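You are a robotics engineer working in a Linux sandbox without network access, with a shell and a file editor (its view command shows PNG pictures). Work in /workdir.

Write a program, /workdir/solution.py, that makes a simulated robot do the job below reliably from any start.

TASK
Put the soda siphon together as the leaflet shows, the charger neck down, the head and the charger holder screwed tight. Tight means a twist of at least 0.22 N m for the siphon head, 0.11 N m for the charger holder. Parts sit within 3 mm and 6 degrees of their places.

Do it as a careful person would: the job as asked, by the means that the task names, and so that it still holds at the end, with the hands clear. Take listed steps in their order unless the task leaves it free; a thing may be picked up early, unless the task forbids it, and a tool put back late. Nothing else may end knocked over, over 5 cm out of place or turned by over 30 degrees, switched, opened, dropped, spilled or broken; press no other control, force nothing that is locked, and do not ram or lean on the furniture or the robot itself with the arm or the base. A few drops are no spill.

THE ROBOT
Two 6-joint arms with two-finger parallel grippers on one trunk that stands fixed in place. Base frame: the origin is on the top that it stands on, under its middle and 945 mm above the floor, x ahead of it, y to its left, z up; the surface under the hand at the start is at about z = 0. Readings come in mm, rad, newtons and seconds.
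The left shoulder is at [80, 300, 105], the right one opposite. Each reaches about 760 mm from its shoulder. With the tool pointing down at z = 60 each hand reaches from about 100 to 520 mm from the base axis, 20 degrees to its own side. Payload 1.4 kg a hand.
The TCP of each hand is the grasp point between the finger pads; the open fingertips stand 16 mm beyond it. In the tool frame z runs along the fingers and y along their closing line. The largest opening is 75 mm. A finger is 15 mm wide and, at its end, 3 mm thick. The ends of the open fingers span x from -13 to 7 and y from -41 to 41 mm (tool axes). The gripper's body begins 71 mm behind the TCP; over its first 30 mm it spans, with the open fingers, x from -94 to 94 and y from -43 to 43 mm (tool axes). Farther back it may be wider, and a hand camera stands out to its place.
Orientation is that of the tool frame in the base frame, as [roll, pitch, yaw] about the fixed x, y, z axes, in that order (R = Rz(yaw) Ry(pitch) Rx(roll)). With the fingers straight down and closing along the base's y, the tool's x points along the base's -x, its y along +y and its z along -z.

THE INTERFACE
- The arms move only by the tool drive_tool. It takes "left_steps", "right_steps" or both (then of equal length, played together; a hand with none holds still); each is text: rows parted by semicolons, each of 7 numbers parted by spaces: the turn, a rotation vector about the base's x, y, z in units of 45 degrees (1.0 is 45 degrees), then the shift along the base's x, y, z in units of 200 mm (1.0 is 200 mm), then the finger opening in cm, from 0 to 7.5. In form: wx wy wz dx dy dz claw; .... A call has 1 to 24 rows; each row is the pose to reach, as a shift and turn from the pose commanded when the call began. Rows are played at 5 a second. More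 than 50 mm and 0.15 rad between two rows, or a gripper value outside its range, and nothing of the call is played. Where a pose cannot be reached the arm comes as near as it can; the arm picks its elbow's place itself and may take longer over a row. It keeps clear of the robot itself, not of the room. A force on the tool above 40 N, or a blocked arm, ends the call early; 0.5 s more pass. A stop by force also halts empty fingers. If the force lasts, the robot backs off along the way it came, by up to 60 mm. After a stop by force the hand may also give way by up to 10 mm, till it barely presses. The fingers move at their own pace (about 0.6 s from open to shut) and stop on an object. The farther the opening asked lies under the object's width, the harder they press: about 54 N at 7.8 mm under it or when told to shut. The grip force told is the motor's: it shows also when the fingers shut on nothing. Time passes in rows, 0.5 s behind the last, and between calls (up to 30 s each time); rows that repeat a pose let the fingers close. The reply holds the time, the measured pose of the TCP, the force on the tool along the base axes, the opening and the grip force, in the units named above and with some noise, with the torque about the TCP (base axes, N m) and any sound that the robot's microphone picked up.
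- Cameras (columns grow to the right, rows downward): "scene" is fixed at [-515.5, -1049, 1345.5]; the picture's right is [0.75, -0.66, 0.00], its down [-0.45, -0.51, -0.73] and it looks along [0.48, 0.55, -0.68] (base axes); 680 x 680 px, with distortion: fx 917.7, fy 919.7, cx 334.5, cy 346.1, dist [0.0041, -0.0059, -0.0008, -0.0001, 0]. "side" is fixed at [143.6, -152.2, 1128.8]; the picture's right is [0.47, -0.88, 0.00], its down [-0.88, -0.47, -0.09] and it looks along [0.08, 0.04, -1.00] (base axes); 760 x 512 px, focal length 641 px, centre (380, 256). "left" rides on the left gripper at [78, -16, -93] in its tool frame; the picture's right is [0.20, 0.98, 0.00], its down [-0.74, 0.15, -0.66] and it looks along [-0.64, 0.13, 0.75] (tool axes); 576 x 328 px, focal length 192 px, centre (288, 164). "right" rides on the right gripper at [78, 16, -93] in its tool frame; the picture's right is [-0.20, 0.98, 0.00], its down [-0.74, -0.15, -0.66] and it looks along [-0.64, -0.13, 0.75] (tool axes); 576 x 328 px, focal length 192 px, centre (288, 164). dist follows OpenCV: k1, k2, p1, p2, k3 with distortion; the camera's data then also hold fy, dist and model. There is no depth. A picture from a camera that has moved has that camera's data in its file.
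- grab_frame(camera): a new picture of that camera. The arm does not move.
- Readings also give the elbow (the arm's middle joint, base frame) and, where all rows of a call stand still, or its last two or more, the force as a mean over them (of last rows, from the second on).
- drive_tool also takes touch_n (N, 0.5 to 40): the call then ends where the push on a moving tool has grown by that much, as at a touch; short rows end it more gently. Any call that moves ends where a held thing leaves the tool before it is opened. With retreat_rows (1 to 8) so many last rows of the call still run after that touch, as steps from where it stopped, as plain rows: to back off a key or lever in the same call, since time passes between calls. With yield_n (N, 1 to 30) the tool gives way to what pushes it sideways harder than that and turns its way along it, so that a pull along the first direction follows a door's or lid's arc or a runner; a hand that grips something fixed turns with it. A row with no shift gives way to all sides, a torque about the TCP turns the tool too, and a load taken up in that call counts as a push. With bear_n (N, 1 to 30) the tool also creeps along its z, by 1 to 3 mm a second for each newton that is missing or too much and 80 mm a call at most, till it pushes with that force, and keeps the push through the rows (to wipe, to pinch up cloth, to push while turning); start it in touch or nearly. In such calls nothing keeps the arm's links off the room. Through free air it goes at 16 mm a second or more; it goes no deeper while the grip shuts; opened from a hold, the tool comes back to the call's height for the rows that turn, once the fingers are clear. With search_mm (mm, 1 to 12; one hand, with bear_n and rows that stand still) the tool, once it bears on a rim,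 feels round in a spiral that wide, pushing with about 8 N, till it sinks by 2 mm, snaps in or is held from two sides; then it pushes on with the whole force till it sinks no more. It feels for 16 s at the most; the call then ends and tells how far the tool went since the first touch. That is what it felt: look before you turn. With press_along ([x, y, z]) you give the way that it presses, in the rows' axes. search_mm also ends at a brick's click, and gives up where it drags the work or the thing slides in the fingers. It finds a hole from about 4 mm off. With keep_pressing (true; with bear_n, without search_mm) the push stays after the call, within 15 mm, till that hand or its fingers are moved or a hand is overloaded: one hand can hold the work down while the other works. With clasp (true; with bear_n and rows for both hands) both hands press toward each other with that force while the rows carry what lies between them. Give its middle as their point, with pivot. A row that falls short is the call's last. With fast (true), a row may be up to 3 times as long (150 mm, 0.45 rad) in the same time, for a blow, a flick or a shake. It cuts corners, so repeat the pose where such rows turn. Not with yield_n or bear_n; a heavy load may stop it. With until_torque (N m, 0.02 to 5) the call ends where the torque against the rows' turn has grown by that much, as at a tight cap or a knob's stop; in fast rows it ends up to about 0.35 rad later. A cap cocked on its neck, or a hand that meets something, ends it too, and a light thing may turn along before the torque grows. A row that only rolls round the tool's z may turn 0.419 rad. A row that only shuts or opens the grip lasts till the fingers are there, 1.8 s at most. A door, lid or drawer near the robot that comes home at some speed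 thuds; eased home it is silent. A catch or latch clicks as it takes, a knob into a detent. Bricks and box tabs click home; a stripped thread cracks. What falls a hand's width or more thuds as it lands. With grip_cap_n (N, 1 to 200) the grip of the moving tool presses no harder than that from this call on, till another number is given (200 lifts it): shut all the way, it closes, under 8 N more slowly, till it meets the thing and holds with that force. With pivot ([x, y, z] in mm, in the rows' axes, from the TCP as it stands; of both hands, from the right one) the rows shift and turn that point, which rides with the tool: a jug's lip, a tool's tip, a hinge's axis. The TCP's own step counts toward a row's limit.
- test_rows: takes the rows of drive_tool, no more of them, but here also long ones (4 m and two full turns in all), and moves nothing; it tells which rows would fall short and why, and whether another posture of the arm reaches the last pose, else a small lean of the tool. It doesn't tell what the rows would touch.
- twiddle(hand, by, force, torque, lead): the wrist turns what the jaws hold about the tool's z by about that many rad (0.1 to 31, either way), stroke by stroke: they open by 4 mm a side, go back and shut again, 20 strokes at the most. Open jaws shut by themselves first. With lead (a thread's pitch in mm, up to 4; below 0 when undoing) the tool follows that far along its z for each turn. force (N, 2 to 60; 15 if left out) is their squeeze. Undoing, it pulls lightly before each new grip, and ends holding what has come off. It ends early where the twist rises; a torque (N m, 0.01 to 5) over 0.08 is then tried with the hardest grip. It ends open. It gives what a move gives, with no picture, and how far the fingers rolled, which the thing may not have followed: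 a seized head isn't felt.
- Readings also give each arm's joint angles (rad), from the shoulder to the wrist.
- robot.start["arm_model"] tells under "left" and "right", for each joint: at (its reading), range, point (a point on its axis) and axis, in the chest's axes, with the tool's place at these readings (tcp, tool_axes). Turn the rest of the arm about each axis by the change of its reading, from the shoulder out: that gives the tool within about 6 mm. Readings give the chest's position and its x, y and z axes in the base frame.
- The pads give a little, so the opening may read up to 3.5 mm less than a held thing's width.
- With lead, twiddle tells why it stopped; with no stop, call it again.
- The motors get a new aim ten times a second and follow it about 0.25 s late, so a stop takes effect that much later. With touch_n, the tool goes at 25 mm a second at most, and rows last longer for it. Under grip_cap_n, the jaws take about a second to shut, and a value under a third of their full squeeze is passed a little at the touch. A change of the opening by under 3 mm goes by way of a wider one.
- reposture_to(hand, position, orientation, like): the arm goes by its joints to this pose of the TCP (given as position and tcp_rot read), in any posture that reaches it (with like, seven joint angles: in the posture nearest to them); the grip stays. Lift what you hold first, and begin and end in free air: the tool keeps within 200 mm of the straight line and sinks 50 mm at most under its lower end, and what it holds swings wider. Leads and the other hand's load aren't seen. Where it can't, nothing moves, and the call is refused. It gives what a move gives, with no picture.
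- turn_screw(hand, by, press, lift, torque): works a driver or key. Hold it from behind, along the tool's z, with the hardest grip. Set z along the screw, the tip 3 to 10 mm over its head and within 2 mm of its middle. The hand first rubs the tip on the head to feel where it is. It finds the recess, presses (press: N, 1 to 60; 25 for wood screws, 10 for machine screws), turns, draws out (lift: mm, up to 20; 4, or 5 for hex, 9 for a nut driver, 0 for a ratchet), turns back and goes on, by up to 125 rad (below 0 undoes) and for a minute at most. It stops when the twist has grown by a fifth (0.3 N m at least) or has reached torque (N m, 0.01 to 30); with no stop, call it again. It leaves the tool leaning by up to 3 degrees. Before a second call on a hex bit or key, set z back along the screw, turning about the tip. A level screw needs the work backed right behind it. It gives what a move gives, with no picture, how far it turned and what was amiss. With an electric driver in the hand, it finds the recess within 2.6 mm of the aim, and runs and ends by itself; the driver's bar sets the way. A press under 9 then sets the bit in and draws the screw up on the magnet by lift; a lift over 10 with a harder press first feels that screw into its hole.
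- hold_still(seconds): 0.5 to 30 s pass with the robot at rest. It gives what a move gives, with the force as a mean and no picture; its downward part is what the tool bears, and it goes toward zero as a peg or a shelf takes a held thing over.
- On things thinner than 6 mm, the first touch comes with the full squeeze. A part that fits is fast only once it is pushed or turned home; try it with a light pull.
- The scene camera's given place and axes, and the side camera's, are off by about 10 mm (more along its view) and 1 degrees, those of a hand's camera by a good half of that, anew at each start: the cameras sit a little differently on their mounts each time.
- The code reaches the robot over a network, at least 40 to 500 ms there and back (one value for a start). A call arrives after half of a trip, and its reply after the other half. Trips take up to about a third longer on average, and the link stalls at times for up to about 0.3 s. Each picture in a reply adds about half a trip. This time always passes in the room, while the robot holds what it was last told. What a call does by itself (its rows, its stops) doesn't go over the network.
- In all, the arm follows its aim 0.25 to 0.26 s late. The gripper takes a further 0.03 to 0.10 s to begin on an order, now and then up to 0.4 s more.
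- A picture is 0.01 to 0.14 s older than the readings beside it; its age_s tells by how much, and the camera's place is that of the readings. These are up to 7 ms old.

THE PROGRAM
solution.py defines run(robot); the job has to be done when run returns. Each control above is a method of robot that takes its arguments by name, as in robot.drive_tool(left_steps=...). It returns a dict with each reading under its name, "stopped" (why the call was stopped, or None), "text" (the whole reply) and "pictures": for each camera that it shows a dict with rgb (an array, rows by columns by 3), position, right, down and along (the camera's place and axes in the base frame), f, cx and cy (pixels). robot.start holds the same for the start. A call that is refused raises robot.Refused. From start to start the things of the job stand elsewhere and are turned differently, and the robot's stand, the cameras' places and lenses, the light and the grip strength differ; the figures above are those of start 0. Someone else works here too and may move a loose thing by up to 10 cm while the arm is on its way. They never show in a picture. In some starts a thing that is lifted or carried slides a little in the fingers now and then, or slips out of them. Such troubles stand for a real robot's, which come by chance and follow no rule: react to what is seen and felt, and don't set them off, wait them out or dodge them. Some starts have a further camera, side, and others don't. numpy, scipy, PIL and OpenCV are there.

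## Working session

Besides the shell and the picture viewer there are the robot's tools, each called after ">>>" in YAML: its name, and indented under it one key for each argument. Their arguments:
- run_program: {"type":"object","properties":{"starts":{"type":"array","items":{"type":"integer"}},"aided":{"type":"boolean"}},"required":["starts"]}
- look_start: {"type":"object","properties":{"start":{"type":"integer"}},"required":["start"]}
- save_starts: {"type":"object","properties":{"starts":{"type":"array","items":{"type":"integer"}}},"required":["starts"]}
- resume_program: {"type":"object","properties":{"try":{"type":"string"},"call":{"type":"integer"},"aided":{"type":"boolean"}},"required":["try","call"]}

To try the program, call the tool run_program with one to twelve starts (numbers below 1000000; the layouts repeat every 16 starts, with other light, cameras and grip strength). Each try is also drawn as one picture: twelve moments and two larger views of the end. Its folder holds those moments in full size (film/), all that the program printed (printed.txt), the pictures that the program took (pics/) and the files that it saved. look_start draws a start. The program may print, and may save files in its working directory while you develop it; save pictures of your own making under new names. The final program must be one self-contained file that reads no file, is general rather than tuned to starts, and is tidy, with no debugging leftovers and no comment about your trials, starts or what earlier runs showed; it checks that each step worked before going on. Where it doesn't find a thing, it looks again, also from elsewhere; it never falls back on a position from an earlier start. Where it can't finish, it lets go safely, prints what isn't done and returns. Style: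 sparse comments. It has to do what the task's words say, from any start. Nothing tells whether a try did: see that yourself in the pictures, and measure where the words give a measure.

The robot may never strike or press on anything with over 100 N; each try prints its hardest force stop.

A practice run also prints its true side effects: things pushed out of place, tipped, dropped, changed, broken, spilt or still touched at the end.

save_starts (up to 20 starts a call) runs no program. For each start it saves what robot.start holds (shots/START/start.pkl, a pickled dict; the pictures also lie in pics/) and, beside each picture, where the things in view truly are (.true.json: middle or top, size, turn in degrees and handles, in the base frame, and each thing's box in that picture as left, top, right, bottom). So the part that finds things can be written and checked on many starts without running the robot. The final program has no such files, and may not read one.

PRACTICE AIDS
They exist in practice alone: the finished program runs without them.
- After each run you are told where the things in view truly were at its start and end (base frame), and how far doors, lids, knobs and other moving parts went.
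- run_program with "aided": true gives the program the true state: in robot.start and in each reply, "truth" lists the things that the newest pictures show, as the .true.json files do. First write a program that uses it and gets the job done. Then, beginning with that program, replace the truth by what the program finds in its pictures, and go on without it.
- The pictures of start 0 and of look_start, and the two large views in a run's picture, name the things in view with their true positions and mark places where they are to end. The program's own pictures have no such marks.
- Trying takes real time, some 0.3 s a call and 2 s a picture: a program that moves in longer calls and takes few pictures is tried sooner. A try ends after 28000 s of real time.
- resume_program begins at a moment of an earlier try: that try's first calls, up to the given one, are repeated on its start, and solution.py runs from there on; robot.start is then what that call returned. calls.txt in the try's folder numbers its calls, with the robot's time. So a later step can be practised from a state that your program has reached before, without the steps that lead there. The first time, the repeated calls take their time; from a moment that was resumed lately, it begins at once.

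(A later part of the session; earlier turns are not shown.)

```bash
cd /workdir && cat src/d_motion.py src/e_search.py
```

```text
# ---------------------------------------------------------------- moving about

ROW_SHIFT, ROW_TURN, MOST_ROWS, TRAVEL_ROWS = 36.0, 0.12, 24, 14
CEILING = 205.0


def strides(p, R):
    """Shift and turn between the poses that follow each other along the last pose axis."""
    cos = (dot(R[..., 1:, :, :], R[..., :-1, :, :]).sum(-1) - 1) / 2
    return norm(np.diff(p, axis=-2)), np.arccos(np.clip(cos, -1, 1))


class Rig(World):
    def __init__(self, robot):
        super().__init__()
        self.robot, self.random = robot, np.random.default_rng(0)
        self.note(robot.start)
        for arm in self.arms:
            arm.command = arm.read

    def picture(self, arm):
        return self.robot.grab_frame(camera=arm.name)['pictures'][arm.name]

    def look(self, arm, *parts):
        """Take a picture by hand; returns those of the parts that are seen about where they should be."""
        view = self.hand_view(arm, self.picture(arm))
        return [part for part in parts if self.follow(arm, view, part)]

    def drive(self, arm, commands, openings, **options):
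        """One call of the robot; tells whether all its rows were played."""
        (p0, R0), (p, R) = forward(arm.command, arm.side), forward(commands, arm.side)
        table = np.c_[rotvec(R @ R0.T) / (45 * DEG), (p - p0) / 200, np.array(openings) / 10]
        steps = '; '.join(' '.join(f'{x:.5f}' for x in row) for row in table)
        try:
            reply = self.robot.drive_tool(**{arm.name + '_steps': steps}, **options)
        except self.robot.Refused as refusal:
            raise Trouble(f'a move of the {arm.name} arm was refused: {refusal}') from None
        self.note(reply)
        short = reply['stopped'] or 'out of reach' in reply['text']
        if reply['stopped']:
            arm.lead = np.zeros(6)
        arm.command = arm.read + arm.lead if short else commands[-1]
        for hand in self.arms:
            if hand.part and hand.opening == 0 and hand.width < hand.grip.width - 7:
                raise Trouble(f'the {self.lose(hand).name} slipped out of the {hand.name} hand')
        if reply['stopped']:
            raise Trouble(reply['stopped'])
        return not short

    def play(self, arm, path, keep=0.8, openings=None, most=MOST_ROWS, **options):
        """Drive through joint angles. The arm rests short of its aim; all but `keep` of that is made up later."""
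        path = np.asarray(path) - arm.bias
        commands = np.clip(path + arm.lead, JOINT_LOW, JOINT_HIGH)
        openings = np.full(len(path), arm.opening) if openings is None else np.array(openings, float)
        arm.opening = openings[-1]
        calls = np.array_split(np.arange(len(path)), -(-len(path) // most))
        if all(self.drive(arm, commands[rows], openings[rows], **options) for rows in calls) and keep < 1:
            arm.lead = arm.command - arm.read - keep * np.clip(path[-1] - arm.read, -DEG, DEG)

    def ease(self, arm):
        """Take the command back to where the arm is, so that it presses on nothing and nothing springs."""
        rows = min(int(np.abs(arm.command - arm.read).max() / (1.5 * DEG)) + 1, MOST_ROWS)
        arm.lead = np.zeros(6)
        self.drive(arm, beads(arm.command, arm.read, rows + 1)[1:], [arm.opening] * rows)

    def glide(self, arm, p, R=None, step=ROW_SHIFT, about=None, **options):
        """Go toward a pose as far as the arm reaches; the point `about` (else the TCP) goes straight."""
        p0, R0 = arm.pose()
        R = R0 if R is None else R
        lever = np.zeros(3) if about is None else R0.T @ (about - p0)
        w = rotvec(R @ R0.T)
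        n = int(max((norm(p - p0) + norm(lever) * norm(w) / 2) / step, norm(w) / ROW_TURN)) + 1
        t = np.arange(1, n + 1)[:, None] / n
        Rs = turn(t * w) @ R0
        q, room = arm.solve((p0 + R0 @ lever) * (1 - t) + (p + R @ lever) * t - Rs @ lever, Rs)
        within = np.minimum.accumulate(room) > -0.12
        if within.any():
            self.play(arm, q[within], **options)

    def nudge(self, arm, shift, **options):
        self.glide(arm, arm.pose()[0] + shift, **options)

    def jaws(self, arm, opening, **options):
        self.play(arm, [arm.aim] * 2, 1, [opening] * 2, **options)

    def settle(self, arm, p, R, about=None, within=0.35):
        """Glide to a pose and repeat that until the readings agree; tells whether the hand met something first."""
        lever = np.zeros(3) if about is None else arm.pose()[1].T @ (about - arm.pose()[0])
        for _ in range(4):
            self.glide(arm, p, R, 8, about, keep=0.35)
            if arm.pressing:
                self.ease(arm)
                return True
            at, turned = arm.pose()
            about = at + turned @ lever
            if norm((about - p - R @ lever) * [1, 1, 0.3]) < within:
                break
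        return False

    def attach(self, arm, part):
        """The jaws have shut on a part and so centred it."""
        p, R = arm.pose()
        z = -arm.grip.p @ arm.grip.axis
        held, part.axis = R.T @ (part.at(z) - p) * [1, 0, 1], unit(R.T @ part.axis * [1, 0, 1])
        part.p, part.arm, arm.part = held - z * part.axis, arm, part
        self.belief.reset(part, np.array([1.5, 0.5, 1.5]), np.array([1, 2, 1]) * DEG, z)

    def detach(self, arm):
        part = arm.part
        part.p, part.axis = part.pose()
        part.arm = arm.part = None
        self.belief.reset(part, 4, 3 * DEG, part.shape.height / 2)
        return part

    def lose(self, arm):
        """What a hand held has fallen: onto the bottle if it was over it, else onto the counter."""
        part, arm.lead = self.detach(arm), np.zeros(6)
        over = part is not self.bottle and norm(across(part.p - self.bottle.p, UP)) < 25
        part.p, part.lost = np.r_[part.p[:2], min(part.p[2], self.bottle.hull.height - 25) * over], True
        return part

    def gaps(self, arm, q, opening=None, load=None, touching=()):
        """For each pose and each ball of the arm, the distance to the nearest thing.

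        The hand may meet what is in `touching`, and its fingers may then come down to the counter."""
        X, radii = arm_balls(q, arm.side, arm.width if opening is None else opening, load)
        floor = X[..., 2] - 4
        floor[..., BODY_BALLS:] += 26 if touching else 14
        gap = np.minimum(ball_gap(X, np.vstack([self.other(arm).balls(), MAST])), floor)
        gap = np.minimum(gap, np.minimum(670 - X[..., 0], 720 - np.abs(X[..., 1])))
        for solid in self.solids(arm.part):
            middle, size = solid.bounds()
            near = norm(X - middle) - radii < size + 70
            near[..., :UPPER_BALLS] &= solid is not self.stands[arm is self.right]
            near[..., LINK_BALLS:] &= solid not in touching
            gap[near] = np.minimum(gap[near], solid.gap(X[near], hull=True))
        own = norm(X[..., LINK_BALLS:, None, :] - X[..., None, :UPPER_BALLS:2, :]).min(-1) - 46
        gap[..., LINK_BALLS:] = np.minimum(gap[..., LINK_BALLS:], own)
        return gap - radii

    def way(self, arm, goal, attempt):
        """Joint angles of a short way that keeps well clear and high; the bottle goes upright and low."""
        load, start, heavy = arm.part.balls() if arm.part else None, arm.q, arm.part is self.bottle
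        ends, end_gaps = arm_balls(np.array([start, goal]), arm.side, arm.width, load)[0], self.gaps(
            arm, np.array([start, goal]), load=load)

        def through(vias, n):
            stops = np.concatenate([[[start]] * len(vias), vias, [[goal]] * len(vias)], 1)
            t = np.sin(np.arange(n)[:, None] / n * np.pi / 2) ** 2
            legs = stops[:, :-1, None] * (1 - t) + stops[:, 1:, None] * t
            q = np.concatenate([legs.reshape(len(vias), -1, 6), stops[:, -1:]], 1)
            p, R = forward(q, arm.side)
            if heavy:
                R = turn(swing(R @ arm.part.axis, UP)) @ R
            exact, room = arm.solve(p, R)
            return exact if heavy else q, p, R, room

        def spare(q, wanted):
            """The gap beyond the wanted one, of which less is asked near a tight start or goal."""
            away = norm(arm_balls(q, arm.side, arm.width, load)[0][..., None, :, :] - ends)
            need = np.minimum(wanted, (end_gaps - 3 + wanted / 80 * away).min(-2))
            return (self.gaps(arm, q, load=load) - need).min(-1)

        def cost(vias):
            q, p, R, room = through(vias, 8)
            shift, swung = strides(p, R)
            lowest = p[..., 2] + (-20 if load is None else np.minimum(R[..., 2, :] @ arm.part.p, -20))
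            price = 1 + (np.abs(lowest - 35) if heavy else np.maximum(CEILING - lowest, 0)) / 40
            price += 50 * (room < 0.02) + 1000 * np.maximum(-room, 0) + (np.minimum(spare(q, 40), 0) / -9) ** 3
            return ((shift + 120 * swung) * (price[:, 1:] + price[:, :-1])).sum(1)

        size, (feet, turned) = min(np.abs(goal - start).max(), 0.5), forward(np.array([start, goal]), arm.side)
        best = arm.reaching(feet + 30 * attempt * UP, turned) if attempt % 2 else beads(start, goal, 4)[1:3]
        for spread in np.geomspace(0.5 * size + 0.2 * attempt, 0.08 * size + 0.01, 5 + 4 * attempt):
            noise = spread * self.random.normal(size=(32, 1, 6)) + spread * self.random.normal(size=(32, 2, 6)) / 2
            vias = np.clip(best + noise * (np.arange(32) > 0)[:, None, None], JOINT_LOW, JOINT_HIGH)
            best = vias[cost(vias).argmin()]
        q, p, R, room = (x[0] for x in through(best[None], 80))
        if spare(q, 14 - 1.5 * attempt).min() < 0 or room.min() < min(0, room[0], room[-1]) - 0.03:
            return None
        shift, swung = strides(p, R)
        along = np.r_[0, np.cumsum(np.maximum(shift / ROW_SHIFT, swung / ROW_TURN) * (2 if heavy else 1))]
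        marks = np.linspace(0, along[-1], int(along[-1]) + 2)[1:]
        return np.stack([np.interp(marks, along, angle) for angle in q.T], 1)

    def route(self, arm, goal):
        """Each attempt asks for less room; the later ones pass where the head's lever only might be."""
        for attempt in range(6):
            with suppose(self.head, hull=HEAD if attempt > 2 else HEAD_WITH_LEVER):
                if (path := self.way(arm, goal, attempt)) is not None:
                    return path
        raise Trouble(f'no clear way for the {arm.name} arm')

    def travel(self, arm, goal, opening=None):
        if opening is not None:
            arm.opening = opening
        if np.abs(goal - arm.q).max() < 3 * DEG and (arm.part or abs(arm.opening - arm.width) < 3):
            return
        for allowed in (30, 30, 45):
            with suppose(arm, width=max(arm.width, arm.opening)):
                path = self.route(arm, goal)
            self.play(arm, path, most=TRAVEL_ROWS)
            if norm(forward(goal, arm.side)[0] - arm.pose()[0]) < allowed:
                return
        raise Trouble(f'the {arm.name} arm does not get through')

    def viewpoint(self, arm, X, reaches, dips, merit, *targets):
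        """Joint angles from which the hand's camera has X in plain view; `merit` rates the line of sight."""
        azimuth, reach, dip, off = grid(span(np.pi, 10 * DEG), reaches, np.array(dips) * DEG, [0, 9 * DEG, 18 * DEG]).T
        ray = level(azimuth) * np.cos(dip)[:, None] - UP * np.sin(dip)[:, None]
        eye, R = X - ray * reach[:, None], slanted(level(azimuth), 49 * DEG - dip + off)
        q, room = arm.solve(eye - R @ arm.eye, R)
        ok = np.flatnonzero(room > 0.06)
        gap = self.gaps(arm, q[ok], FULL_OPEN).min(-1)
        ok, gap = ok[gap > 15], gap[gap > 15]
        if not len(ok):
            raise Trouble(f'the {arm.name} hand finds no place to look from')
        blockers = np.vstack([self.other(arm).balls(), MAST]), self.blockers(*targets)
        seen = sum(in_sight(eye[ok], X + dz * UP + 0 * eye[ok], *blockers) for dz in (-12, 0, 12))
        score = seen - (np.maximum(45 - gap, 0) / 20) ** 2 - reach[ok] / 100 - 0.1 * norm(q[ok] - arm.q) - off[ok]
        return q[ok[(score + 2 * np.minimum(room[ok], 0.2) + merit(ray[ok])).argmax()]]

    def rise(self, arm):
        p, R = arm.pose()
        self.glide(arm, np.r_[p[:2], max(p[2], 215)], slanted(unit(across(-R[:, 0], UP)), 25 * DEG))

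    def withdraw(self, arm):
        """Open the jaws and take the fingers away from what they are round."""
        if arm.way_out is not None:
            if arm.opening == 0:
                with suppress(Trouble):
                    self.ease(arm)
            for _ in range(2):
                if arm.opening < arm.grip.opening or arm.width < arm.grip.opening - 5:
                    with suppress(Trouble):
                        self.jaws(arm, arm.grip.opening)
            way_out, arm.way_out = arm.way_out, None
            self.nudge(arm, arm.pose()[1] @ way_out, step=18)

    def parked(self, arm):
        return arm.reaching(np.array([280.0, 330 * arm.side, 300]), slanted(level(0.0), 45 * DEG))

    def park(self, *arms):
        for arm in arms:
            self.withdraw(arm)
        for arm in arms[:-1]:
            with suppress(Trouble):
                self.travel(arm, self.parked(arm), FULL_OPEN)
        for arm in arms[::-1]:
            self.travel(arm, self.parked(arm), FULL_OPEN)


# ---------------------------------------------------------------- finding things

TOUR = np.array([[5, -15, 94, 82, 116, 87], [38, -7, 86, 79, 88, -6], [70, -1, 82, 80, 70, 59],
                 [77, -6, 87, 81, 96, -86], [84, -3, 100, 76, 139, -109], [30, -39, 120, 82, 120, -110]]) * DEG
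COUNTER = grid(np.arange(0, 450, 15.0), np.arange(-400, 450, 15.0), [0.0])
FRINGES = np.array([(x, side * y, 0.0) for x, y in ((40, 140), (480, 170), (260, 500)) for side in (1, -1)])
HOLE_PITCH = 50
BLOCK_TOP = np.array([(1, 1, 2), (-1, 1, 2), (-1, -1, 2), (1, -1, 2)]) * BLOCK_HALF
BOARD = np.array([(-95.0, 210, 1), (-95, -210, 1), (53, -210, 267), (53, 210, 267)])


def on_counter(X):
    return (X[:, 0] > -70) & (X[:, 0] < 620) & (np.abs(X[:, 1]) < 650)


def unlike(rays, earlier):
    """How far lines of sight differ from those used earlier."""
    return 2 * np.minimum(norm(rays[:, None] - np.array(earlier)).min(1), 1) if earlier else 0


@dataclass
class Shot:
    arm: Arm
    readings: dict
    picture: dict
    sights: dict


class Finder(Rig):
    def rests(self, part, fallen):
        """The poses that a part may rest in over the origin: foot, axis and the heights that show."""
        sunk = {self.riser: 6, self.charger: 36}.get(part)
        rests = [(sunk * UP, UP, (2 * BLOCK_HALF[2] + 1 - sunk, 999)) if sunk else (0 * UP, UP, WHOLE)]
        if fallen:
            azimuths = np.linspace(0, 2 * np.pi, int(min(part.shape.height / 2.4, 60)), endpoint=False)
            rests += [(*part.shape.lying(a), WHOLE) for a in azimuths]
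            if part in (self.sleeve, self.head):
                rests.append((part.shape.height * UP, -UP, WHOLE))
            if part is self.charger:
                rests += [(rests[0][0], unit(UP + 0.35 * ahead), rests[0][2]) for ahead in compass(8)]
        return rests

    def shoot(self, arm, parts, fallen, within=on_counter):
        shot = Shot(arm, self.readings, self.picture(arm), {})
        view = self.hand_view(arm, shot.picture)
        bare = view.visible(COUNTER, COUNTER)[0]
        if len(bare) > 100 or len(bare) and arm.white is None:
            arm.white = view.white = np.median(view.read(view.rgb, view.pixels(bare)), 0)
        for part in parts:
            sights = [] if view.white is None else scan(view, part, self.rests(part, fallen), within)
            shot.sights[part] = [s for s in sights if not fallen or min(b.gap(s.pivot) for b in self.stands) > 4]
        return shot

    def tour(self, parts, fallen):
        """Let both hands look over the whole counter."""
        shots = []
        for arm in self.arms:
            for q in TOUR[self.gaps(arm, TOUR).min(-1) > 15]:
                self.travel(arm, q)
                shots.append(self.shoot(arm, parts, fallen))
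            self.park(arm)
        return shots

    def replay(self, shots):
        now = self.readings
        for i, shot in enumerate(shots):
            self.note(shot.readings)
            yield i, shot.arm, self.hand_view(shot.arm, shot.picture)
        self.note(now)

    def agree(self, shots, part):
        """Put a part where its sightings agree best; returns the numbers of the shots that bear that out."""
        found = [(i, s) for i, shot in enumerate(shots) for s in shot.sights[part] if s.merit > 0.3]
        if not found:
            return []
        number, merit, reach, foot, axis = map(np.array, zip(*((i, s.merit, s.reach, *s.rest[:2]) for i, s in found)))
        middle = foot + axis * np.mean(part.coloured)
        apart = norm(middle[:, None] - middle) / (0.13 * np.hypot(reach[:, None], reach))
        weight = np.exp(-apart ** 2 - (norm(axis[:, None] - axis) / 0.4) ** 2) * (merit - 0.3)
        support = np.array([(weight * (number == i)).max(1) for i in range(len(shots))]).T
        best = support.sum(1).argmax()
        if support[best].sum() < 0.3:
            return []
        weight = weight[best] / reach ** 2
        part.p, part.axis, part.shown = found[weight.argmax()][1].rest
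        part.p = part.p + across(weight @ middle / weight.sum() - part.at(np.mean(part.coloured)), UP)
        self.rest(part, 20)
        return np.flatnonzero(support[best] > 0.03)

    def rest(self, part, doubt):
        """A part has come to rest on the counter or in the block, within `doubt` of where it is believed to be."""
        lying, lever = abs(part.axis[2]) < 0.5, part is self.head
        lean = 8 if lying and lever else 4 if part.shown != WHOLE else 1.5 if lying or part is self.sleeve else 0.3
        shift = np.array([doubt, doubt, 3 if lying and lever else 0.5])
        self.belief.reset(part, shift, np.array([lean, lean, 10]) * DEG, np.mean(part.coloured) * lying)

    def find(self, shots, parts):
        """Find parts in shots, and measure them anew in the shots that show them; returns those still missing."""
        showing = {part: self.agree(shots, part) for part in parts}
        seen = set()
        for i, arm, view in self.replay(shots):
            seen |= {part for part in parts if i in showing[part] and self.see(arm, view, part)}
        for part in parts:
            part.lost = part not in seen
            if part.lost:
                part.p = None
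        return [part for part in parts if part.lost]

    def fit_frame(self, shots, corners, places, steps):
        """The place (x, y, turn) of a rectangle: the best of those given, then of others round it."""
        for slack in (3, 1):
            score = sum(frame_score(view, corners, places, slack) for _, _, view in self.replay(shots))
            best = places[score.argmax()]
            places = best + grid(*(span(1.5 * step, step / 4) for step in steps))
        return best

    def find_block(self, shots, part):
        x, y, offset, yaw = grid([-5, 0, 5], [-5, 0, 5], [0, HOLE_PITCH], span(np.pi, 4 * DEG)).T
        places = np.c_[part.p[:2] + np.c_[x, y] + offset[:, None] * level(yaw)[:, :2], yaw]
        x, y, yaw = self.fit_frame(shots, BLOCK_TOP, places, (4, 4, 3 * DEG))
        self.block.p, self.block.R = np.array([x, y, BLOCK_HALF[2]]), turn(yaw * UP)
        self.belief.tie(self.block, part)

    def find_leaflet(self, shots):
        places = grid(np.arange(380, 700, 16.0), span(500, 16), span(28 * DEG, 4 * DEG))
        x, y, yaw = self.fit_frame(shots, BOARD, places, (16, 16, 4 * DEG))
        self.leaflet.R = turn(yaw * UP) @ basis(unit(BOARD[3] - BOARD[0]), [0, -1, 0])
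        self.leaflet.p = np.array([x, y, 0]) + turn(yaw * UP) @ BOARD.mean(0) + 37 * self.leaflet.R[:, 2]
        self.belief.tie(self.leaflet, self.bottle)

    def survey(self):
        for arm in self.arms:
            if arm.name in self.robot.start['pictures']:
                self.hand_view(arm, self.robot.start['pictures'][arm.name])
            self.rise(arm)
        for arm in self.arms:
            self.travel(arm, TOUR[0], FULL_OPEN)
        shots = self.tour(self.parts, False)
        self.find(shots, self.parts)
        self.find_leaflet(shots)
        if not (self.riser.lost and self.charger.lost):
            self.find_block(shots, self.charger if self.riser.lost else self.riser)

    def peer(self, part, shots, spot):
        """Add shots of a spot on the counter, pausing after each hand's."""
        spot, rays = across(spot, UP), []
        for arm in sorted(self.arms, key=lambda a: -a.side * spot[1]):
            before = len(shots)
            for _ in range(2):
                with suppress(Trouble):
                    q = self.viewpoint(arm, spot + 20 * UP, [290, 340], [38, 50, 62, 74],
                                       lambda ray: unlike(ray, rays) - ray[:, 2])
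                    self.travel(arm, q, FULL_OPEN)
                    shots.append(self.shoot(arm, [part], True, lambda X: on_counter(X) & (norm(X - spot) < 280)))
                    rays.append(arm.gaze(spot))
            if len(shots) > before:
                self.park(arm)
                yield

    def search(self, part, shots):
        """Add shots, pausing now and then: of a part's last place, the whole counter and its fringes."""
        followed = []

        def follow_up():
            clues = [s for shot in shots for s in shot.sights[part]
                     if s.merit > 0.4 and all(norm(s.pivot - spot) > 50 for spot in followed)]
            if clues:
                followed.append(max(clues, key=lambda s: s.merit).pivot)
                yield from self.peer(part, shots, followed[-1])

        if part.p is not None and part is not self.bottle:
            yield from self.peer(part, shots, part.at(part.shape.height / 2))
            yield from follow_up()
        shots += self.tour([part], True)
        yield
        yield from follow_up()
        for spot in FRINGES if part is not self.bottle else ():
            yield from self.peer(part, shots, spot)
            yield from follow_up()

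    def locate(self, part):
        shots = []
        if all(self.find(shots, [part]) for _ in self.search(part, shots)):
            raise Trouble(f'the {part.name} is nowhere to be seen')
        if part.shown != WHOLE and (self.block.p is None or self.block.gap(part.at(8)) > -8):
            self.find_block(shots, part)
```

```bash
cd /workdir && cat src/f_handle.py
```

```text
# ---------------------------------------------------------------- picking up and putting down

SPINS = np.arange(48) * 7.5 * DEG
GOOD, POOR = 0.6, 0.2
MIDDLE = np.array([280.0, 0, 0])
PAD = beads(beads((-50, 0, -45), (-9, 0, 12), 20), beads((10, 0, -45), (10, 0, 16), 20), 20).reshape(-1, 3)

Stance = namedtuple('Stance', 'merit R')
Move = namedtuple('Move', 'merit arm grip')


@dataclass(eq=False)
class Grip:
    """A part's pose in tool axes, its width there, the grip's force, and how much less good it is than others.

    A `low` grip is for a lying part. Only a `final` one leaves room to put the part on the bottle."""
    p: np.ndarray
    axis: np.ndarray
    width: float
    force: float
    cost: float = 0
    low: bool = False
    final: bool = True

    @classmethod
    def on(cls, shape, force, z, tilt, short=0, **rest):
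        """At height z, the fingers `tilt` degrees off the part's axis and `short` of it."""
        axis = -np.array([np.sin(tilt * DEG), 0, np.cos(tilt * DEG)])
        width = 2 * shape.radius_at(min(z, shape.height - 3))
        return cls(short * unit(across(UP, axis)) - z * axis, axis, width, force, **rest)

    @property
    def opening(self):
        return min(self.width + (16 if self.low else 28), FULL_OPEN)

    @property
    def z(self):
        return -self.p @ self.axis


def grips(shape, force, *places):
    return [Grip.on(shape, force, *place, cost=0.04 * i) for i, place in enumerate(places)]


def low_grips(shape, force, final, *others):
    """Grips at these heights of a lying part, but for those in which the pads would meet a wider piece of it."""
    (foot, axis), found = shape.lying(0.0), []
    for z in (final, *others):
        for tilt in (90, -90, 76, -76, 104, -104, 62, -62, 118, -118):
            slope = turn([0, np.sign(tilt) * np.arcsin(axis[2]), 0])
            down = slope @ unit(across(UP, Grip.on(shape, force, z, tilt).axis))
            short = max((FINGER @ down).max() + 1.5 - foot[2] - z * axis[2], 2)
            grip = Grip.on(shape, force, z, tilt, short, cost=0.1 + abs(abs(tilt) - 90) / 300, low=True,
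                           final=z >= final and abs(tilt) <= 90)
            X = PAD + [0, grip.width / 2 + 1, 0] - grip.p
            if (norm(across(X, grip.axis)) > shape.radius_at(X @ grip.axis)).all():
                found.append(grip)
    return found


GRIPS = {
    'bottle': grips(BOTTLE, 200, (183, 50, 5), (184, 35, 3), (180, 65, 5), (116, 90, 4), (124, 90, 4), (122, -90, 4)),
    'measuring sleeve': grips(SLEEVE, 15, (56, 35, 1), (56, 50, 2), (60, 42, 2), (55, 65, 4), (54, 78, 4), (54, 90, 4)),
    'riser tube': grips(RISER, 20, (165, 55, 1), (165, 65, 4), (165, 78, 6), (164, 90, 6)),
    'siphon head': grips(HEAD, 40, (67, 42, 4), (65.5, 55, 4.5), (68, 25, 2), (62, 75, 4), (59, 90, 2)),
    'charger': grips(CHARGER, 15, (53, 35), (52, 50), (50, 70, 7), (50, 90, 7)),
    'charger holder': grips(HOLDER, 30, (50, 55), (51, 40), (54, 25), (48, 70, 3), (45, 90, 3))}
LOW_GRIPS = {
    'bottle': low_grips(BOTTLE, 200, 120),
    'measuring sleeve': low_grips(SLEEVE, 15, 55, 28, 10),
    'riser tube': low_grips(RISER, 20, 165, 135, 100, 65),
    'siphon head': low_grips(HEAD, 40, 59, 63),
    'charger': low_grips(CHARGER, 15, 50, 26),
    'charger holder': low_grips(HOLDER, 30, 45, 28, 12)}


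def onto(held, p, axis, R):
    """The tool pose nearest to the axes R that has what it holds at (p, axis)."""
    R = turn(swing(R @ held.axis, axis)) @ R
    return p - R @ held.p, R


def way_out(R):
    return unit(UP / 2 - R[..., 2])


def tip_height(p, R, opening):
    return p[..., 2] + (R[..., 2, :] @ np.vstack(finger_corners(opening)).T).min(-1)


def top_merit(stances):
    return max(stance.merit for stance in stances.values())


def best_move(takes, puts):
    """The arm and grip that suit both ends of a move best."""
    moves = [Move(min(take.merit, puts[key].merit) + 0.05 * (take.merit + puts[key].merit) - key[1].cost, *key)
             for key, take in takes.items() if key in puts and min(take.merit, puts[key].merit) > 0]
    return max(moves, key=lambda move: move.merit, default=Move(-1, None, None))


class Handler(Finder):
    def __init__(self, robot):
        super().__init__(robot)
        self.setbacks = Counter()

    def stance(self, arm, grip, p, axis, lifts, touching):
        """The best tool axes for having a part at (p, axis), coming from behind and rising by `lifts`."""
        sideways = np.cross(UP, axis) if abs(axis[2]) < 0.9 else [0, 1, 0]
        R = turn(SPINS[:, None] * axis) @ basis(axis, sideways) @ basis(grip.axis, [0, 1, 0]).T
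        tcp = p - R @ grip.p
        q, room = arm.solve(np.array([tcp + d * way_out(R) for d in (0, 30, 65)] + [tcp + h * UP for h in lifts]), R)
        room = room.min(0)
        ok = np.flatnonzero((room > 0.02) & (tip_height(tcp, R, grip.opening) > 0.5))
        if not len(ok):
            return Stance(-1, None)
        gap, room = self.gaps(arm, q[:, ok], grip.opening, touching=touching).min((0, 2)), room[ok]
        merit = np.minimum(np.minimum((gap + 2) / 17, room / 0.15), 1)
        strain = 0.04 * np.abs(q[0, ok, 5]) + max(norm(p[:2] - ARM_BASE[:2] * [1, arm.side]) - 450, 0) / 900
        merit *= 1 + 0.005 * np.minimum(gap, 40) + 0.4 * np.minimum(room, 0.4) - strain
        return Stance(merit.max(), R[ok[merit.argmax()]])

    def stances(self, keys, p, axis, lifts, touching):
        return {(arm, grip): self.stance(arm, grip, p, axis, lifts, touching) for arm, grip in keys}

    def ways_to_hold(self, part):
        capped = part is self.bottle and part.shape.height > 205
        choice = GRIPS[part.name] + (LOW_GRIPS[part.name] if part.axis[2] < 0.5 else [])
        return [(arm, grip) for arm in self.arms for grip in choice if not (capped and grip.z > 150)]

    def on_bottle(self, part):
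        if part is self.bottle or part.p is None or self.bottle.p is None:
            return False
        return norm(across(part.at(0) - self.bottle.p, UP)) < 25 and part.at(part.shape.height)[2] > 150

    def loose(self, part):
        return part is not self.bottle and part.p is not None and part.shown == WHOLE and not self.on_bottle(part)

    def neighbours(self, part):
        return [other for other in self.parts
                if other is not part and self.loose(other) and norm(other.bounds()[0] - part.bounds()[0]) < 140]

    def lift(self, part):
        """How far a part has to rise to be free."""
        if self.on_bottle(part):
            return max(self.bottle.hull.height + 20 - part.at(0)[2], 1)
        return 40 + 0.7 * max(part.shown[0], 0)

    def takes(self, part, gone=()):
        touching = [part, *gone, self.bottle] if self.on_bottle(part) else [part, *gone]
        takes = self.stances(self.ways_to_hold(part), *part.pose(), [self.lift(part)], touching)
        return {key: Stance(merit * 0.6 ** self.setbacks[key], R) for key, (merit, R) in takes.items()}

    def approach(self, arm, part, grip, R):
        """Bring the open fingers round a part, looking on the way."""
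        p, R = onto(grip, *part.pose(), R)
        q, room = arm.solve(p + np.outer([65, 55, 45], way_out(R)), R)
        self.travel(arm, q[np.minimum(room, 0.1).argmax()], grip.opening)
        self.unsettle(part, 4, 3 * DEG)
        for stage, back in enumerate((22, 0, 0, 0, 0, 0)):
            if not self.look(arm, part) and not self.look(arm, part):
                part.lost = True
                raise Trouble(f'the {part.name} is not where it was')
            p, R = onto(grip, *part.pose(), R)
            if stage > 1 and norm((p - arm.pose()[0]) * [1, 1, 0.8]) < stage:
                return
            arm.grip, arm.way_out = grip, R.T @ way_out(R) * 50
            self.settle(arm, p + back * way_out(R), R, within=1.5 if back else 0.7)
            self.unsettle(part, 0.7, 0.5 * DEG)
        raise Trouble(f'the {arm.name} hand does not get round the {part.name}')

    def touch_down(self, arm):
        """Sink until the fingertips meet the counter, and learn their height from that."""
        (p, R), free = arm.pose(), np.clip(arm.force[2], 0, 3)
        for depth in (2, 4, 6, 8, 10):
            self.glide(arm, p - depth * UP, R, keep=1)
            if arm.force[2] > free + 2.5:
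                miss = -tip_height(*arm.pose(), arm.width)
                self.belief.update(self.belief.twist(arm, p)[2:3], np.array([miss]), 2 * np.eye(1), 4)
                break
        self.ease(arm)

    def shut(self, arm, part):
        for _ in range(2):
            self.jaws(arm, 0, grip_cap_n=arm.grip.force)
            if abs(arm.width - arm.grip.width + 1.5) < 3:
                return
        part.lost = True
        raise Trouble(f'the {arm.name} hand has not got the {part.name}')

    def pick(self, arm, part, grip, R):
        try:
            self.approach(arm, part, grip, R)
            if tip_height(*arm.pose(), arm.width) < 6 and part is not self.head:
                self.touch_down(arm)
            self.shut(arm, part)
        except Trouble:
            self.setbacks[arm, grip] += 1
            raise
        lift = self.lift(part)
        self.attach(arm, part)
        self.look(arm, part)
        p, R = arm.pose()
        self.glide(arm, p + lift * UP, R, step=10)
        if arm.pose()[0][2] < p[2] + lift - 6:
            self.glide(arm, p + lift * UP, R, step=10, keep=0.2)
        part.shown = WHOLE
        self.unsettle(part, 1, 2 * DEG)
        self.look(arm, part)

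    def held(self, arm):
        return replace(arm.grip, p=arm.part.p, axis=arm.part.axis)

    def let_go(self, arm):
        part = self.detach(arm)
        self.withdraw(arm)
        return part

    def put_down(self, arm, p, axis, above=0):
        part = arm.part
        merit, R = self.stance(arm, self.held(arm), p + (above + 8) * UP, axis, [27], [part])
        if merit <= 0:
            raise Trouble(f'the {part.name} cannot be put down there')
        self.travel(arm, arm.reaching(*onto(part, p + (above + 35) * UP, axis, R)))
        for height in (12, -3 * axis[2]):
            self.unsettle(part, 1.5, 2 * DEG)
            self.look(arm, part)
            self.settle(arm, *onto(part, p + (above + height) * UP, axis, arm.pose()[1]), within=1)
        self.let_go(arm)
        part.p, part.axis = np.r_[part.p[:2], p[2]], axis
        self.rest(part, 4)
        part.lost = not self.look(arm, part)
        if part.lost:
            raise Trouble(f'the {part.name} did not stay where it was put')

    def free_rests(self, part, spots):
        """Poses on the counter, clear of all else, that a part may be put down in, with what speaks against each."""
        rests = [(0 * UP, UP, 0)] if part not in (self.riser, self.charger) else []
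        if part is not self.bottle:
            rests += [(*part.shape.lying(a), 0.3 if part is self.head else 0.05) for a in np.arange(8) * np.pi / 4]
        for spot in spots:
            for foot, axis, cost in rests:
                with suppose(part, p=spot + foot, axis=axis):
                    balls = part.balls()
                if min((solid.gap(balls[:, :3], hull=True) - balls[:, 3]).min() for solid in self.solids(part)) > 20:
                    yield spot + foot, axis, cost

    def detour(self, part, takes, puts):
        """A move to a place on the counter from which the part is better to take: merit, move and pose."""
        spots = grid(np.arange(170, 400, 45.0), span(180, 45), [0])
        spots = spots[np.argsort(norm(spots - MIDDLE) + 0.3 * norm(spots - part.at(0)))]
        first_keys, second_keys = ([key for key in ends if ends[key].merit > 0] for ends in (takes, puts))
        best = -1, None, None
        for tried, (p, axis, cost) in enumerate(self.free_rests(part, spots) if second_keys else ()):
            first = best_move(takes, self.stances(first_keys, p, axis, [35], [part]))
            if first.merit - cost > best[0]:
                second = best_move(self.stances(second_keys, p, axis, [40], [part]), puts)
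                merit = min(first.merit, max(second.merit, 0.3)) - cost
                best = max(best, (merit, first, (p, axis)), key=lambda b: b[0])
            if best[0] > 1 - 0.005 * tried:
                break
        return best

    def shoves(self, part, far, brush):
        """Ways to push a part `far` with the shut fingertips: merit, arm, tool axes, start and end.

        The balls round the fingers, which are fuller than these, may reach into things by `brush`."""
        balls, half = part.balls(), part.shape.height / 2
        middle = part.at(half)
        X, radii = balls[:, :3] - middle, balls[:, 3]
        azimuth, tilt, roll = grid(span(180, 20), [0, 20, 40, 55], span(135, 45)).T * DEG
        R, awkward = slanted(level(azimuth), tilt) @ turn(roll[:, None] * UP), 0.3 * tilt + 0.2 * np.abs(roll)
        height = 1.5 * half if part.axis[2] < -0.9 else max(part.shape.radius_at(half) - 8, 4)
        p, out = across(middle - 16 * R[..., 2], UP) + np.outer(height - tip_height(0 * UP, R, 0), UP), way_out(R)
        for ahead in compass(16):
            back = (radii - X @ ahead)[np.abs(X @ np.cross(UP, ahead)) < radii + 8].max()
            slid = middle + X + np.linspace(0, back + far, 5)[:, None, None] * ahead
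            clear = np.array([(solid.gap(slid, hull=True) - radii).min(-1) for solid in self.solids(part)])
            if (clear < np.minimum(clear[:, :1], 8) - 3).any():
                continue
            gain = min(clear[:, -1].min(), 90) / 60 - max(norm(slid[-1].mean(0) - MIDDLE) - 130, 0) / 60
            start, end = p - (back + 12) * ahead, p + far * ahead
            stops = np.array([start + 75 * out, start + 30 * out, start, (start + end) / 2, end, end + 75 * out])
            for arm in self.arms:
                q, room = arm.solve(stops, R)
                ok = np.flatnonzero(room.min(0) > 0.04)
                gap = np.r_[self.gaps(arm, q[:3, ok], 0), self.gaps(arm, q[3:, ok], 0, touching=[part])].min(0)
                gap = np.minimum(gap[:, :BODY_BALLS].min(1), gap[:, BODY_BALLS:].min(1) + brush)
                mine, sizes = arm_balls(q[:, ok], arm.side, 0)
                gap = np.minimum(gap, (ball_gap(mine, self.other(arm).balls()) - sizes).min((0, 2)) - 12)
                merit = np.minimum(gap, 14) / 10 + 2 * np.minimum(room.min(0)[ok], 0.2) - awkward[ok] + gain
                yield from ((m, arm, R[i], start[i], end[i]) for m, i in zip(merit[gap > 2], ok[gap > 2]))

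    def shove(self, part, far=45, brush=0):
        """Push a part that is hard to get hold of out into the open; one that stands upside down falls over."""
        shoves = list(self.shoves(part, far, brush))
        if not shoves:
            return False
        self.setbacks[part] += 1
        whim = 0.15 * min(self.setbacks[part], 8)
        _, arm, R, start, end = max(shoves, key=lambda shove: shove[0] + self.random.uniform(0, whim))
        self.travel(arm, arm.reaching(start + 75 * way_out(R), R), 0)
        part.lost = True
        try:
            for back in (25, 0):
                if self.settle(arm, start + back * way_out(R), R, within=1.5) and arm.pose()[0][2] > start[2] + 10:
                    raise Trouble(f'the {arm.name} hand does not get down beside the {part.name}')
            self.glide(arm, end, R, step=5)
            part.p = part.p + across(end - start, UP) / 2
        finally:
            self.nudge(arm, 75 * way_out(R), step=18)
            self.travel(arm, self.parked(arm))
        self.locate(part)
        return True

    def make_room(self, part):
        """Push a part that is hard to get hold of, or its neighbours, away. These may have been knocked elsewhere."""
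        for other in self.neighbours(part):
            with suppress(Trouble):
                self.locate(other)
        for _ in range(3):
            merit = top_merit(self.takes(part))
            efforts = ((other, *how) for how in ((45, 0), (15, 0), (15, 7)) for other in [part] + self.neighbours(part))
            if merit > POOR or not (self.shove(part) if merit > 0 else any(self.shove(*effort) for effort in efforts)):
                break

    def fetch(self, part, puts):
        """Pick a part up so that it can go to the stances `puts`; if need be, put it down elsewhere first."""
        if self.loose(part) and top_merit(self.takes(part)) <= POOR:
            self.make_room(part)
        for detours in range(3):
            takes = self.takes(part)
            move = best_move(takes, puts)
            if move.merit >= GOOD or detours == 2:
                break
            merit, first, pose = self.detour(part, takes, puts)
            if first is None or move.merit > max(merit - 0.4, 0):
                break
            self.pick(first.arm, part, first.grip, takes[first.arm, first.grip].R)
            self.put_down(first.arm, *pose)
            self.park(first.arm)
        if move.arm is None:
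            part.lost = self.loose(part)
            raise Trouble(f'neither hand can take the {part.name} to its place')
        self.pick(move.arm, part, move.grip, takes[move.arm, move.grip].R)
        return move.arm

    def set_aside(self, arm):
        """Put the held part down; where the hand cannot get so low, a lying one is let go a little above."""
        part, held = arm.part, self.held(arm)
        if self.on_bottle(part) or part.shown != WHOLE:
            self.nudge(arm, self.lift(part) * UP, step=10)
            part.shown = WHOLE
        spots = grid(np.arange(130, 430, 40.0), span(400, 40), [0])
        spots = spots[np.argsort(norm(spots - part.at(0)) + self.random.uniform(0, 150, len(spots)))]
        rests = list(self.free_rests(part, spots))
        for above in [0] if part is self.bottle else range(0, 60, 10):
            for tried, (p, axis, _) in enumerate(rests):
                merit = self.stance(arm, held, p + (above + 8) * UP, axis, [27], [part]).merit
                if merit > max(1.1 - 0.005 * tried, 0.1):
                    return self.put_down(arm, p, axis, above)
        raise Trouble(f'there is no place to put the {part.name} down')

    def empty_hands(self):
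        """Put down on the counter what a hand still holds, and park both."""
        for arm in self.arms:
            if arm.part:
                with suppress(Trouble):
                    self.park(self.other(arm))
                self.set_aside(arm)
        self.park(*self.arms)
```

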